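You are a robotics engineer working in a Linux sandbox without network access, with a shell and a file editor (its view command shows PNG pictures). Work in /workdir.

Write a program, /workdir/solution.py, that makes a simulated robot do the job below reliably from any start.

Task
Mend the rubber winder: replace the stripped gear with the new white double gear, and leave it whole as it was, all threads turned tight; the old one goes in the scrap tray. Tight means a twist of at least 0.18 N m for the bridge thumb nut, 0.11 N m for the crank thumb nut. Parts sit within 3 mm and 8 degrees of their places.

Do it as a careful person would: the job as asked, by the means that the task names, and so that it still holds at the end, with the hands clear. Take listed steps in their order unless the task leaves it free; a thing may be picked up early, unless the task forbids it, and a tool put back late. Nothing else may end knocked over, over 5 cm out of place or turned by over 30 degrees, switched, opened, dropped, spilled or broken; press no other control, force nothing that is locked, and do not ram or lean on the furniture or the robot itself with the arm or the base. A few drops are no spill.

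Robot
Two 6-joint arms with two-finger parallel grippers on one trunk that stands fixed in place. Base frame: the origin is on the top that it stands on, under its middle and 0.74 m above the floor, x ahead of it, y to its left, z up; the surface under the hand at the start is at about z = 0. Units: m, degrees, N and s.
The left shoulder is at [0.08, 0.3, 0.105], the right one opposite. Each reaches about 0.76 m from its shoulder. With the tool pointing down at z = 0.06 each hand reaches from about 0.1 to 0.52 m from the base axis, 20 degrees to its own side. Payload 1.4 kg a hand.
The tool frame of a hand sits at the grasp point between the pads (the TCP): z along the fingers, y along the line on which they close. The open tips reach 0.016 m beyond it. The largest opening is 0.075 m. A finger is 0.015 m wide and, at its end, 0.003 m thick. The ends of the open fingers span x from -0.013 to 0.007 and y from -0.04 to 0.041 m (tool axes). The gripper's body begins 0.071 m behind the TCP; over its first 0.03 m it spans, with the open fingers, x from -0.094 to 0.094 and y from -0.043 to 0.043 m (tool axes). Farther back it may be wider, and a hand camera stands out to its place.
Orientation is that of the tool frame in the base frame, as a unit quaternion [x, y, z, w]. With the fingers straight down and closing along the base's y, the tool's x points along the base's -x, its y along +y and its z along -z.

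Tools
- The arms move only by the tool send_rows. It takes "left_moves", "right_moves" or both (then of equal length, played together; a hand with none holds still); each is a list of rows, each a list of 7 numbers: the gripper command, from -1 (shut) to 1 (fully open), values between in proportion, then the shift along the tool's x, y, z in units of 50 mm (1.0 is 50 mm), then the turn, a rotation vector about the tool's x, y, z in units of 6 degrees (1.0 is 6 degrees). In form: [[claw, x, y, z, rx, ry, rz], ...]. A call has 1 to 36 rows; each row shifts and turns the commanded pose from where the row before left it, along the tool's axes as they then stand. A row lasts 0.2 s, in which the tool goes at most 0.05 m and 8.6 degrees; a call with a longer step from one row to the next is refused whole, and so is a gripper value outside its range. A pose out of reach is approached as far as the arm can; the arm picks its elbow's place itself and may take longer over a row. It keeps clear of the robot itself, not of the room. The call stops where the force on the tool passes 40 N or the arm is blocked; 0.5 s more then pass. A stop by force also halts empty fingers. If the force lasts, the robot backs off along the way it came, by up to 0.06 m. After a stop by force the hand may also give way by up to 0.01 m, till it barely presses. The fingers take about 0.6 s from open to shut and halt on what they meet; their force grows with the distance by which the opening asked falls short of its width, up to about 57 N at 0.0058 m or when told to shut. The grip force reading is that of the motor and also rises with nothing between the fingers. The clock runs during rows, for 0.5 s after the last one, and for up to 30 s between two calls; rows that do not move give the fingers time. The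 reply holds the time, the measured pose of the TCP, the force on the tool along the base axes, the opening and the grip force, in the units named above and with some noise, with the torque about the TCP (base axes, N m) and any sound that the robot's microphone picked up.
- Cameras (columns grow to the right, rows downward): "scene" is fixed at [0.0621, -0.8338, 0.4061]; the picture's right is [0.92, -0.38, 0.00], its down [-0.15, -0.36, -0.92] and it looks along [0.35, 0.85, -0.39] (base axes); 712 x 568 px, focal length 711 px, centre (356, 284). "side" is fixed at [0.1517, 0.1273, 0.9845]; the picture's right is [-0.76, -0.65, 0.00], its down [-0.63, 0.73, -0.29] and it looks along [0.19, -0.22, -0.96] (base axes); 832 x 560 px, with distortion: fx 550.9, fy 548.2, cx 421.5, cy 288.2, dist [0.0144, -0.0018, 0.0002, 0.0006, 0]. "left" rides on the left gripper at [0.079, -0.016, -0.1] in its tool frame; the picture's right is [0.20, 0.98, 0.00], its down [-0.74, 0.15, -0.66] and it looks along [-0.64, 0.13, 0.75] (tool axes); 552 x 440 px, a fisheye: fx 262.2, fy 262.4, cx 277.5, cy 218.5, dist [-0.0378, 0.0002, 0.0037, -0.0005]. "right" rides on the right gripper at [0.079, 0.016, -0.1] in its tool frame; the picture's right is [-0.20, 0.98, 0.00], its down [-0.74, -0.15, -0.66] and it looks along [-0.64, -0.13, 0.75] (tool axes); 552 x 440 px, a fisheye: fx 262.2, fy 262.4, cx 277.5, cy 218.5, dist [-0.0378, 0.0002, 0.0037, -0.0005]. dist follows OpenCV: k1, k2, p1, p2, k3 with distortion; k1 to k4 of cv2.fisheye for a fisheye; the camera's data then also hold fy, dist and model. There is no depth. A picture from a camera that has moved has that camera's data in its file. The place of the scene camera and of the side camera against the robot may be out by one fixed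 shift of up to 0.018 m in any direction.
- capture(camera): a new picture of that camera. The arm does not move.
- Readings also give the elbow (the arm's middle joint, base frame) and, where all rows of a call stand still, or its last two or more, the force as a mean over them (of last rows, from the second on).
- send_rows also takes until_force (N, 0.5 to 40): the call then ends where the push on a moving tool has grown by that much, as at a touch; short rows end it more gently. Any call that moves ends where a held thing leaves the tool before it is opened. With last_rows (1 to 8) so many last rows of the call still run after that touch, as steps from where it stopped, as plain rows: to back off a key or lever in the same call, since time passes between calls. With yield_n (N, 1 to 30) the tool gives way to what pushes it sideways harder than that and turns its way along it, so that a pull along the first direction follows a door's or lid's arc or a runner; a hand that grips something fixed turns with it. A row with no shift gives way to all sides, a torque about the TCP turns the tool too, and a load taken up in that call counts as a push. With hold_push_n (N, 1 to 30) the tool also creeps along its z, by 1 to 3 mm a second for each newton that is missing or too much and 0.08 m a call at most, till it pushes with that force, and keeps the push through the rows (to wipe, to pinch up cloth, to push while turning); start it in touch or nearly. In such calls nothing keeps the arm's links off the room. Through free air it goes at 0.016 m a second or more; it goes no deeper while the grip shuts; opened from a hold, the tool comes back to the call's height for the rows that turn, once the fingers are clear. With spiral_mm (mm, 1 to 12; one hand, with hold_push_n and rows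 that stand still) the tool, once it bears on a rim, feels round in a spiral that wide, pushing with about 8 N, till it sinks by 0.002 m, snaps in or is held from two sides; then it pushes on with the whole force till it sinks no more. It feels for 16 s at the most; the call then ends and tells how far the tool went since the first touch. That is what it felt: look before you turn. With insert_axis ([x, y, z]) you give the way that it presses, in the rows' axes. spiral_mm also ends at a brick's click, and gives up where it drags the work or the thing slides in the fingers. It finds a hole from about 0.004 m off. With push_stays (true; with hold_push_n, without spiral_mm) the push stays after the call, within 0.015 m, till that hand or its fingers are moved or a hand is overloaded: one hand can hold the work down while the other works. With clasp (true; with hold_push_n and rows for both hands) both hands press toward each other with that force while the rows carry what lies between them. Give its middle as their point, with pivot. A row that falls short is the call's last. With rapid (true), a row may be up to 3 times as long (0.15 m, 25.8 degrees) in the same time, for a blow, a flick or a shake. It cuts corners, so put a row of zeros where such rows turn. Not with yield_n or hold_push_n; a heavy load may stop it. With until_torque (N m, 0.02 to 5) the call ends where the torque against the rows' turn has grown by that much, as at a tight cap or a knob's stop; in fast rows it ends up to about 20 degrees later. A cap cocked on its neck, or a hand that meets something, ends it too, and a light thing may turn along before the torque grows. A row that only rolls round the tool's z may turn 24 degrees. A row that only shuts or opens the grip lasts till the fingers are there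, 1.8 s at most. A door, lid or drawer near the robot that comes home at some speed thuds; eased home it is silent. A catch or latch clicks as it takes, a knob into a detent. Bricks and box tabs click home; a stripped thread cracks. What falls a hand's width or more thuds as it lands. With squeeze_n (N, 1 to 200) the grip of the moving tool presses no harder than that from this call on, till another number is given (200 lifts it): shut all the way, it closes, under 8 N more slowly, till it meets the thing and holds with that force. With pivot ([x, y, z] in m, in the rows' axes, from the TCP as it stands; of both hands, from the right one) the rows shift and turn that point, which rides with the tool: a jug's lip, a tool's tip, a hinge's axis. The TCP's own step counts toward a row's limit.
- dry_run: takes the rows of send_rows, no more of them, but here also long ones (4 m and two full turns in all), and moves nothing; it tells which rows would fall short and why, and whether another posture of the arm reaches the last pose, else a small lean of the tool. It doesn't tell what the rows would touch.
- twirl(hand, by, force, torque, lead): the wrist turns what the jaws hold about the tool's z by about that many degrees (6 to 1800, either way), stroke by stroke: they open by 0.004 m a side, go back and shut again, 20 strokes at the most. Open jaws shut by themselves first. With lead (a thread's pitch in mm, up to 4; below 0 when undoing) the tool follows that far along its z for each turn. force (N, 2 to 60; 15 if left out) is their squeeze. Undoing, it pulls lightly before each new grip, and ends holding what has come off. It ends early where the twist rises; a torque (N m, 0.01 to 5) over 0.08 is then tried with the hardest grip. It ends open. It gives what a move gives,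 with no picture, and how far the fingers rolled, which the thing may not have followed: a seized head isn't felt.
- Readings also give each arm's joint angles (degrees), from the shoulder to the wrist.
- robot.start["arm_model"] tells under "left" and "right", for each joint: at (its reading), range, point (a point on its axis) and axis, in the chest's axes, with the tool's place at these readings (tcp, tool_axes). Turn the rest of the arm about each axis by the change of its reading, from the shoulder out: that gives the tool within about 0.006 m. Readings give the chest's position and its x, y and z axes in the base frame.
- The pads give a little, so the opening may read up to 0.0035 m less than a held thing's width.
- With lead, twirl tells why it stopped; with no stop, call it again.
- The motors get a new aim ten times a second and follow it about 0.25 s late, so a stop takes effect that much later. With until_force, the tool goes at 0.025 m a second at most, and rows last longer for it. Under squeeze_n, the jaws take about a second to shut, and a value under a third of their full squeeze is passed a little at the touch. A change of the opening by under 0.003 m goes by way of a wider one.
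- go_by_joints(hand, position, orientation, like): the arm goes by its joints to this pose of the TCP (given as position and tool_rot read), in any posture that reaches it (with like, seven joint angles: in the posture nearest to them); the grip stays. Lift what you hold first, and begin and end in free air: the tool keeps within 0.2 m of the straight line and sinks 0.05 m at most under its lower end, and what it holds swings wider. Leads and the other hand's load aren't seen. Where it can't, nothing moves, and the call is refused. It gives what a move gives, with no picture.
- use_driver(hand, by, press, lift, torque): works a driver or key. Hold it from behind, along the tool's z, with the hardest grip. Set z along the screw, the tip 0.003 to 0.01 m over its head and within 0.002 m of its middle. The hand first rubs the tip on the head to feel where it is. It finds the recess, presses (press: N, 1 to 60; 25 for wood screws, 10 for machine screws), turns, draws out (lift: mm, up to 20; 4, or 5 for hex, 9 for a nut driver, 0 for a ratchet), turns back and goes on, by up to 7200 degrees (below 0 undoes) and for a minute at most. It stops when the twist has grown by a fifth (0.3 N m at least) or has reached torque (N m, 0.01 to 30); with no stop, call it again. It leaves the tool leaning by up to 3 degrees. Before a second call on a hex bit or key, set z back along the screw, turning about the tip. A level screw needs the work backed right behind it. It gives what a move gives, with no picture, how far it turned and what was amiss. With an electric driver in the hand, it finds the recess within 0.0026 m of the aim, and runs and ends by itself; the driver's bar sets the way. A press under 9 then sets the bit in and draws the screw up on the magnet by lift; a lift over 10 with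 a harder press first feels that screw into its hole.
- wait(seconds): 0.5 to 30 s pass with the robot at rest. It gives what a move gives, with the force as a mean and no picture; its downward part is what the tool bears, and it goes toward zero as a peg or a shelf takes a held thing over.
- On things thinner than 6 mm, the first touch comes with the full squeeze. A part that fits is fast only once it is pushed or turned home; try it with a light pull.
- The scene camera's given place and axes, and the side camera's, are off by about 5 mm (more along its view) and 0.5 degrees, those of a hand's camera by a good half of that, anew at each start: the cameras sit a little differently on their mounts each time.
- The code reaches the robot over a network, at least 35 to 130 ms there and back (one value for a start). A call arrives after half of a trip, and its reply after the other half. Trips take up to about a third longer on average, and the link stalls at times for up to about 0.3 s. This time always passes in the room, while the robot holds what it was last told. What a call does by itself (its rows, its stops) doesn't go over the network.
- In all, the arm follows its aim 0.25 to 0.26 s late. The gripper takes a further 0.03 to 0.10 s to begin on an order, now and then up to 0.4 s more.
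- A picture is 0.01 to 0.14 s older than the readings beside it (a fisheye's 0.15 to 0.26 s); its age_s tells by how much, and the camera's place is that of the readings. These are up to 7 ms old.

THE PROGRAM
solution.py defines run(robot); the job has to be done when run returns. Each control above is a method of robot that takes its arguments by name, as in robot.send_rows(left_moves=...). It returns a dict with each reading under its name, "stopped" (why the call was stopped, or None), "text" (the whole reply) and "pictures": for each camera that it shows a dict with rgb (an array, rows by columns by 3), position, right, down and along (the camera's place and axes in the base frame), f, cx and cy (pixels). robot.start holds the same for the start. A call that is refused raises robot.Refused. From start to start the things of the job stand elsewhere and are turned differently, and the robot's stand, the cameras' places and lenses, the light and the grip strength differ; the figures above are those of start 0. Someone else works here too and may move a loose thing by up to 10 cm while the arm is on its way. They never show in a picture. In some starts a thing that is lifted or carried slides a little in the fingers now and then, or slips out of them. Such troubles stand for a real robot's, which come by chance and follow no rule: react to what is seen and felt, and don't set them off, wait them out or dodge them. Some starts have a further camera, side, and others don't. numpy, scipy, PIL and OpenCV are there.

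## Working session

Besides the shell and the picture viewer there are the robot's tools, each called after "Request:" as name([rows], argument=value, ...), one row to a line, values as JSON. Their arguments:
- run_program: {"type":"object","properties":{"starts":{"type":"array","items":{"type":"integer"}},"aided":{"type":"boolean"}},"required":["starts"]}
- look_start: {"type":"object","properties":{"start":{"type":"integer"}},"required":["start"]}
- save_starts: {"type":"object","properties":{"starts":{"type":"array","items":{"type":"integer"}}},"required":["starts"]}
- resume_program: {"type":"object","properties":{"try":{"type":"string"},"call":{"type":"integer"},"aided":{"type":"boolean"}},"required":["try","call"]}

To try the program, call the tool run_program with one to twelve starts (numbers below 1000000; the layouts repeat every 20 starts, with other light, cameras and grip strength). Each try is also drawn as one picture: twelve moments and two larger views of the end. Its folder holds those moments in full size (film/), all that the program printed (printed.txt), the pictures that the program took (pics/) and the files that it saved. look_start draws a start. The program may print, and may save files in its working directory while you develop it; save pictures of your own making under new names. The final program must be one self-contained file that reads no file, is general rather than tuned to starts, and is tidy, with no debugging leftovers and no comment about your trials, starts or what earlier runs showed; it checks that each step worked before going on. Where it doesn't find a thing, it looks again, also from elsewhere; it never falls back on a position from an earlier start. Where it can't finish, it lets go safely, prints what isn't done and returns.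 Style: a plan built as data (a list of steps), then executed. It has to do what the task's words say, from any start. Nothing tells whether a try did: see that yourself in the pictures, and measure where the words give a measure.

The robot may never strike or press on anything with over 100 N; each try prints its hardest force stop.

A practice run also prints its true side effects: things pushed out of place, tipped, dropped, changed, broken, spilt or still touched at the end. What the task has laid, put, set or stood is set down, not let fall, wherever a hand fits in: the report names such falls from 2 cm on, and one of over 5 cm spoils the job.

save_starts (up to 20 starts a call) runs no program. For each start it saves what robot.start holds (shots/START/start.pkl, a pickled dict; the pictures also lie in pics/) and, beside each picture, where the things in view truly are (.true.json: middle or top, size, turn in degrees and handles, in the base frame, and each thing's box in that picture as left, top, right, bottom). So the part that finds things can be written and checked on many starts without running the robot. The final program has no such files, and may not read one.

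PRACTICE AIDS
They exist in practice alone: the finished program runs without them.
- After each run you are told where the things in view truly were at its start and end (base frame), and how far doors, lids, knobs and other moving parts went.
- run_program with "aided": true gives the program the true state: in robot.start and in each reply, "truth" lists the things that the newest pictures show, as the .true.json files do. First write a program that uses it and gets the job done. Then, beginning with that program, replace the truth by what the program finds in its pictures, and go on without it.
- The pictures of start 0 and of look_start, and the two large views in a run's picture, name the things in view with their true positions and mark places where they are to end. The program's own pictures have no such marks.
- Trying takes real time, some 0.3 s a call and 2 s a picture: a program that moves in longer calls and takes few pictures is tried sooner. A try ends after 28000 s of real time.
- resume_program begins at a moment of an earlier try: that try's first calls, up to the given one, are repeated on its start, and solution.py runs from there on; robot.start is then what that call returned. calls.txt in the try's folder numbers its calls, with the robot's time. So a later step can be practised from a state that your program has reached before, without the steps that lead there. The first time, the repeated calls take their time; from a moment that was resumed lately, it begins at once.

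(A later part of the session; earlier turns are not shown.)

```bash
cd /workdir; sed -n '/== screw crank nut/,$p' runs/017_start14/events.txt | cut -c1-150 | head -50; grep -E "stroke 1[0-9]|tighten" runs/017_start14/events.txt | tail -4; echo; echo START3; sed -n '/== park left nut/,$p' runs/017_start3/events.txt | grep -v "  miss" | cut -c1-150 | head -60;  echo START6; sed -n '/== park crank nut/,$p' runs/017_start6/events.txt | cut -c1-150 | head -40
```

```text
== screw crank nut: call 657 t 1407 cpu 119
661 big correction [3.9 0.9 -0.8 2.0 2.5 -3.0]
669 match tray [-29.4 329.9 9.0] y0.2 t0.0 s0.36 c1.0 T[-30 330 9.5] y0 t0
669 match tray [-29.8 374.2 9.0] y0.3 t0.0 s0.18 c0.67 T[-30 330 9.5] y0 t0
671 match tray [-29.3 329.9 9.0] y-0.1 t0.0 s0.43 c1.0 T[-30 330 9.5] y0 t0
673 match old gear [-98.2 108.3 9.0] y-21.5 t0.0 s0.64 c0.94 T[-98 109 9.0] y-22 t0
673    miss [-2.8 0.9] -0.1 000110
674    miss [0.2 0.2] 0.0 000000
675 match old gear [-98.2 108.3 9.0] y-21.5 t0.0 s0.63 c0.94 T[-98 109 9.0] y-22 t0
675    miss [0.7 0.6] 0.0 000000
678 match old gear [-98.6 107.8 9.0] y-21.7 t0.0 s0.58 cNone T[-99 108 9.0] y-22 t1
680 grasp old gear [-100.0 110.3 22.7] y-21.7 t1.0 s0.52/0.51 slid [-0.0 0.1 -0.1 0.4 0.1 0.1] op21.4 T[-100 111 23.0] y-22 t1
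682 grasp old gear [-99.6 109.5 31.8] y-21.7 t0.9 s0.53/0.52 slid [-0.0 0.2 -0.1 0.5 0.1 0.2] op21.4 T[-100 110 32.0] y-22 t1
684 big correction [1.3 -1.3 3.7 -0.7 -0.7 -0.3]
684 grasp old gear [-22.2 325.5 42.4] y6.8 t6.1 s0.57/0.57 slid [-0.1 0.1 0.0 0.3 0.4 0.2] op21.4 T[-24 327 42.0] y7 t6
684    miss [0.2 0.5] 0.4 000000
688 match old gear [-30.2 329.2 13.0] y7.0 t0.0 s0.00 cNone T[-30 330 13.0] y7 t0
688 TROUBLE the old gear does not stand as it was put
699 match tray [-29.2 330.0 9.0] y-0.1 t0.0 s0.36 c1.0 T[-30 330 9.5] y0 t0
699 match tray [-29.8 378.0 9.0] y-0.2 t0.0 s0.20 c0.69 T[-30 330 9.5] y0 t0
701 match tray [-29.3 329.9 9.0] y-0.1 t0.0 s0.40 c1.0 T[-30 330 9.5] y0 t0
701 match tray [-29.3 329.9 9.0] y-0.1 t0.0 s0.42 c1.0 T[-30 330 9.5] y0 t0
703 match old gear [-30.2 329.2 13.0] y7.0 t0.0 s0.00 cNone T[-30 330 13.0] y7 t0
705 match old gear [-149.7 65.6 9.0] y89.7 t0.0 s0.16 c0.4 T[-30 330 13.0] y7 t0
707 match old gear [133.4 442.6 9.0] y88.5 t0.0 s0.22 c0.8 T[-30 330 13.0] y7 t0
707 match old gear [132.1 436.7 9.0] y22.7 t0.0 s0.16 c0.67 T[-30 330 13.0] y7 t0
707 match old gear [-20.8 434.9 9.0] y-62.3 t0.0 s0.12 c0.48 T[-30 330 13.0] y7 t0
707 match old gear [-19.4 435.4 9.0] y-64.2 t0.0 s0.14 c0.5 T[-30 330 13.0] y7 t0
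707 match old gear [-148.1 218.2 9.0] y74.5 t0.0 s0.15 c0.6 T[-30 330 13.0] y7 t0
709 match old gear [-148.2 101.6 9.0] y-64.0 t0.0 s0.15 c0.64 T[-30 330 13.0] y7 t0
709 match old gear [-147.5 100.6 9.0] y57.0 t0.0 s0.15 c0.61 T[-30 330 13.0] y7 t0
709 match old gear [-143.4 -118.7 9.0] y-88.6 t0.0 s0.16 c0.56 T[-30 330 13.0] y7 t0
709 match old gear [-146.7 -113.1 9.0] y42.7 t0.0 s0.15 c0.6 T[-30 330 13.0] y7 t0
709 TROUBLE the old gear is not to be found
720 match tray [-29.8 329.9 9.0] y0.0 t0.0 s0.41 c1.0 T[-30 330 9.5] y0 t0
722 match old gear [-149.7 68.1 9.0] y90.1 t0.0 s0.16 c0.39 T[-30 330 13.0] y7 t0
724 match old gear [132.4 441.4 9.0] y22.7 t0.0 s0.17 c0.76 T[-30 330 13.0] y7 t0
724 match old gear [-19.5 432.5 9.0] y-85.6 t0.0 s0.14 c0.46 T[-30 330 13.0] y7 t0
726 match old gear [-143.9 -121.0 9.0] y89.8 t0.0 s0.17 c0.57 T[-30 330 13.0] y7 t0
726 match old gear [-149.6 110.3 9.0] y4.2 t0.0 s0.12 c0.6 T[-30 330 13.0] y7 t0
726 match old gear [-145.4 105.8 9.0] y9.8 t0.0 s0.14 c0.58 T[-30 330 13.0] y7 t0
726 TROUBLE the old gear is not to be found
== gave up: call 726 t 1583 cpu 195
499 stroke 10 twist -0.070 gf 15.5
502 tighten 126 128.6 twist -0.360 gf 32.3
651 stroke 10 twist -0.170 gf 14.6
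654 tighten 110 112.4 twist -0.321 gf 26.3

START3
== park left nut: call 132 t 343 cpu 27
134 match right nut [-0.0 -77.8 88.5] y-0.0 t0.0 s0.92 c1.0 T[0 -78 89.0] y0 t0
138 match right nut [-0.0 -78.0 89.0] y0.0 t0.2 s0.85 c0.97 T[0 -78 89.0] y124 t0
145 match right nut [-0.0 -78.0 89.9] y0.0 t0.2 s0.87 c0.94 T[0 -78 90.0] y137 t0
152 match right nut [-0.0 -78.0 90.7] y-0.0 t0.2 s0.84 c0.97 T[0 -78 91.0] y138 t0
159 match right nut [-0.0 -78.0 91.5] y-0.0 t0.2 s0.77 c0.97 T[0 -78 92.0] y140 t0
166 match right nut [-0.0 -77.9 92.4] y-0.0 t0.3 s0.78 c0.97 T[0 -78 93.0] y148 t0
173 match right nut [-0.0 -77.9 93.5] y-0.0 t0.3 s0.84 c0.97 T[0 -78 94.0] y160 t0
180 match right nut [-0.2 -77.3 94.5] y-0.0 t0.0 s0.94 c1.0 T[0 -77 95.0] y48 t0
182 match right nut [-0.2 -77.4 94.5] y-0.0 t0.0 s0.92 c1.0 T[0 -77 95.0] y48 t0
185 match right nut [-0.5 -77.8 94.5] y-0.0 t0.2 s0.89 cNone T[-1 -78 95.0] y47 t0
== unscrew right nut: call 186 t 479 cpu 33
187 TROUBLE the right nut has slipped out
189 match right nut [82.4 -67.6 9.0] y-0.0 t0.0 s0.25 c0.95 T[-1 -78 95.0] y45 t0
191 match right nut [108.0 -99.0 9.0] y-0.0 t0.0 s0.28 c0.93 T[118 -208 9.0] y96 t0
191 match right nut [105.2 -113.2 9.0] y-0.0 t0.0 s0.31 c0.9 T[118 -208 9.0] y96 t0
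191 match right nut [-65.6 267.8 9.0] y-0.0 t0.0 s0.50 c1.0 T[-1 -78 95.0] y45 t0
193 big correction [2.0 -2.0 -7.2 -1.2 -0.2 -0.2]
193 match right nut [-65.8 272.3 9.0] y-0.0 t0.0 s0.44 cNone T[-1 -78 95.0] y45 t0
199 match right nut [-69.0 274.6 9.0] y-0.0 t0.0 s0.59 cNone T[-1 -78 95.0] y45 t0
205 match right nut [-68.0 274.8 9.0] y-0.0 t0.0 s0.50 cNone T[-1 -78 95.0] y45 t0
208 match right nut [-68.6 275.0 9.0] y-0.0 t0.0 s0.55 cNone T[-1 -78 95.0] y45 t0
211 TROUBLE the jaws missed the right nut
213 match right nut [-64.1 279.5 9.0] y-0.0 t0.0 s0.00 cNone T[-1 -78 95.0] y45 t0
215 big correction [-1.7 1.2 3.9 0.6 -0.5 0.1]
215 match right nut [-115.9 369.6 9.0] y-0.0 t0.0 s0.33 c1.0 T[-1 -78 95.0] y45 t0
215 match right nut [-88.2 326.0 9.0] y-0.0 t0.0 s0.39 c1.0 T[-1 -78 95.0] y45 t0
215 match right nut [-95.6 366.5 9.0] y-0.0 t0.0 s0.31 c1.0 T[-1 -78 95.0] y45 t0
217 match right nut [48.3 -148.6 9.0] y-0.0 t0.0 s0.23 c0.96 T[118 -208 9.0] y96 t0
219 match right nut [109.5 -98.4 9.0] y-0.0 t0.0 s0.30 c0.93 T[118 -208 9.0] y96 t0
219 match right nut [104.3 -114.2 9.0] y-0.0 t0.0 s0.39 c0.93 T[118 -208 9.0] y96 t0
221 match right nut [115.3 -28.8 9.0] y-0.0 t0.0 s0.33 c0.84 T[-1 -78 95.0] y45 t0
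221 match right nut [-148.2 -430.4 9.0] y-0.0 t0.0 s0.26 c0.44 T[118 -208 9.0] y96 t0
221 match right nut [117.6 -43.8 9.0] y-0.0 t0.0 s0.28 c0.93 T[-1 -78 95.0] y45 t0
221 match right nut [-152.9 -411.1 9.0] y-0.0 t0.0 s0.24 c0.35 T[118 -208 9.0] y96 t0
223 match right nut [-9.3 85.9 9.0] y-0.0 t0.0 s0.43 c0.76 T[-1 -78 95.0] y45 t0
225 big correction [1.1 -0.2 4.5 -0.7 -1.4 0.2]
225 match right nut [-9.3 85.9 9.0] y-0.0 t0.0 s0.00 cNone T[0 -78 95.0] y45 t0
227 big correction [-0.3 -0.4 -6.5 -0.3 1.0 -0.2]
227 match right nut [85.6 -175.2 9.0] y-0.0 t0.0 s0.43 c0.91 T[118 -208 9.0] y96 t0
229 match right nut [86.9 -171.6 9.0] y-0.0 t0.0 s0.22 c0.0 T[118 -208 9.0] y96 t0
231 match right nut [224.8 -220.3 9.0] y-0.0 t0.0 s0.44 c0.38 T[118 -208 9.0] y96 t0
231 match right nut [215.7 -218.6 9.0] y-0.0 t0.0 s0.38 c0.59 T[118 -208 9.0] y96 t0
231 match right nut [224.6 -239.7 9.0] y-0.0 t0.0 s0.27 c0.41 T[118 -208 9.0] y96 t0
231 match right nut [214.7 -237.9 9.0] y-0.0 t0.0 s0.36 c0.45 T[118 -208 9.0] y96 t0
231 match right nut [13.7 -434.7 9.0] y-0.0 t0.0 s0.34 c0.38 T[118 -208 9.0] y96 t0
233 match right nut [18.7 -84.3 9.0] y-0.0 t0.0 s0.48 c0.27 T[0 -78 95.0] y45 t0
233 match right nut [18.7 -79.6 9.0] y-0.0 t0.0 s0.31 c0.35 T[0 -78 95.0] y45 t0
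235 match right nut [114.8 -28.3 9.0] y-0.0 t0.0 s0.36 c0.88 T[0 -78 95.0] y45 t0
235 match right nut [-147.2 -431.1 9.0] y-0.0 t0.0 s0.25 c0.45 T[118 -208 9.0] y96 t0
235 match right nut [117.4 -43.6 9.0] y-0.0 t0.0 s0.29 c0.93 T[0 -78 95.0] y45 t0
235 match right nut [-152.8 -408.8 9.0] y-0.0 t0.0 s0.23 c0.29 T[118 -208 9.0] y96 t0
237 match right nut [18.8 -81.9 9.0] y-0.0 t0.0 s0.37 c0.45 T[0 -78 95.0] y45 t0
239 match right nut [109.0 -99.7 9.0] y-0.0 t0.0 s0.29 c0.93 T[118 -208 9.0] y96 t0
239 match right nut [105.8 -114.8 9.0] y-0.0 t0.0 s0.27 c0.93 T[118 -208 9.0] y96 t0
241 match right nut [48.6 -148.0 9.0] y-0.0 t0.0 s0.22 c0.96 T[118 -208 9.0] y96 t0
243 match right nut [-9.3 86.3 9.0] y-0.0 t0.0 s0.44 c0.71 T[0 -78 95.0] y45 t0
245 big correction [0.9 0.1 3.6 -0.7 -1.2 0.3]
245 match right nut [-9.3 86.3 9.0] y-0.0 t0.0 s0.00 cNone T[0 -78 95.0] y45 t0
245 TROUBLE the right nut keeps getting lost
START6
== park crank nut: call 57 t 156 cpu 17
59 match crank [-0.0 -29.6 89.7] y0.2 t2.0 s0.75 c1.0 T[0 -30 89.5] y0 t3
59    miss [0.0 1.2] -0.2 000000
62 match crank [-0.2 -29.6 89.7] y0.3 t1.8 s0.67 cNone T[0 -30 89.5] y0 t3
64 grasp crank [-0.1 -29.6 138.5] y0.3 t1.9 s0.61/0.62 slid [0.0 -0.0 0.0 -0.0 0.2 0.1] op19.2 T[0 -30 137.5] y0 t3
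66 grasp crank [-24.8 166.9 30.8] y-0.7 t1.3 s0.42/0.62 slid [0.1 0.5 -1.3 2.1 0.4 -0.4] op18.7 T[-26 163 31.5] y-1 t2
66    miss [-4.0 3.8] 0.6 111111
67    miss [-0.7 1.0] -0.0 000010
68    miss [-0.0 1.0] -0.1 000100
69    miss [-1.5 -0.6] -0.1 000100
70    miss [-0.5 1.2] 0.0 000010
72 grasp crank [-31.3 171.2 29.6] y0.2 t1.7 s0.55/0.57 slid [0.0 -0.0 0.1 -0.1 0.1 0.1] op18.7 T[-32 168 31.5] y0 t0
72    miss [2.5 0.1] -0.2 000110
73    miss [0.3 0.0] -0.2 000000
74 grasp crank [-29.1 171.5 29.8] y0.2 t1.8 s0.57/0.58 slid [0.0 -0.0 0.1 -0.1 0.0 0.1] op18.7 T[-30 168 31.5] y0 t1
74    miss [0.3 -0.2] -0.2 000000
75 probe crank [-0.7 -0.1 -2.7 0.5 0.5 0.2] F [-1.6, -1.1, 3.3]
79 match crank [-30.5 172.9 9.0] y0.2 t0.0 s0.39 c1.0 T[-30 174 13.5] y0 t11
79 TROUBLE the crank is not on its rest
81 match crank [201.3 188.9 9.0] y161.2 t0.0 s0.35 c1.0 T[-30 174 13.5] y0 t11
81 match crank [200.9 188.8 9.0] y169.9 t0.0 s0.35 c1.0 T[-30 174 13.5] y0 t11
81 match crank [197.0 187.4 9.0] y178.0 t0.0 s0.42 c1.0 T[-30 174 13.5] y0 t11
81 TROUBLE a place is out of reach
81 TROUBLE a place is out of reach
== gave up: call 81 t 198 cpu 23
```

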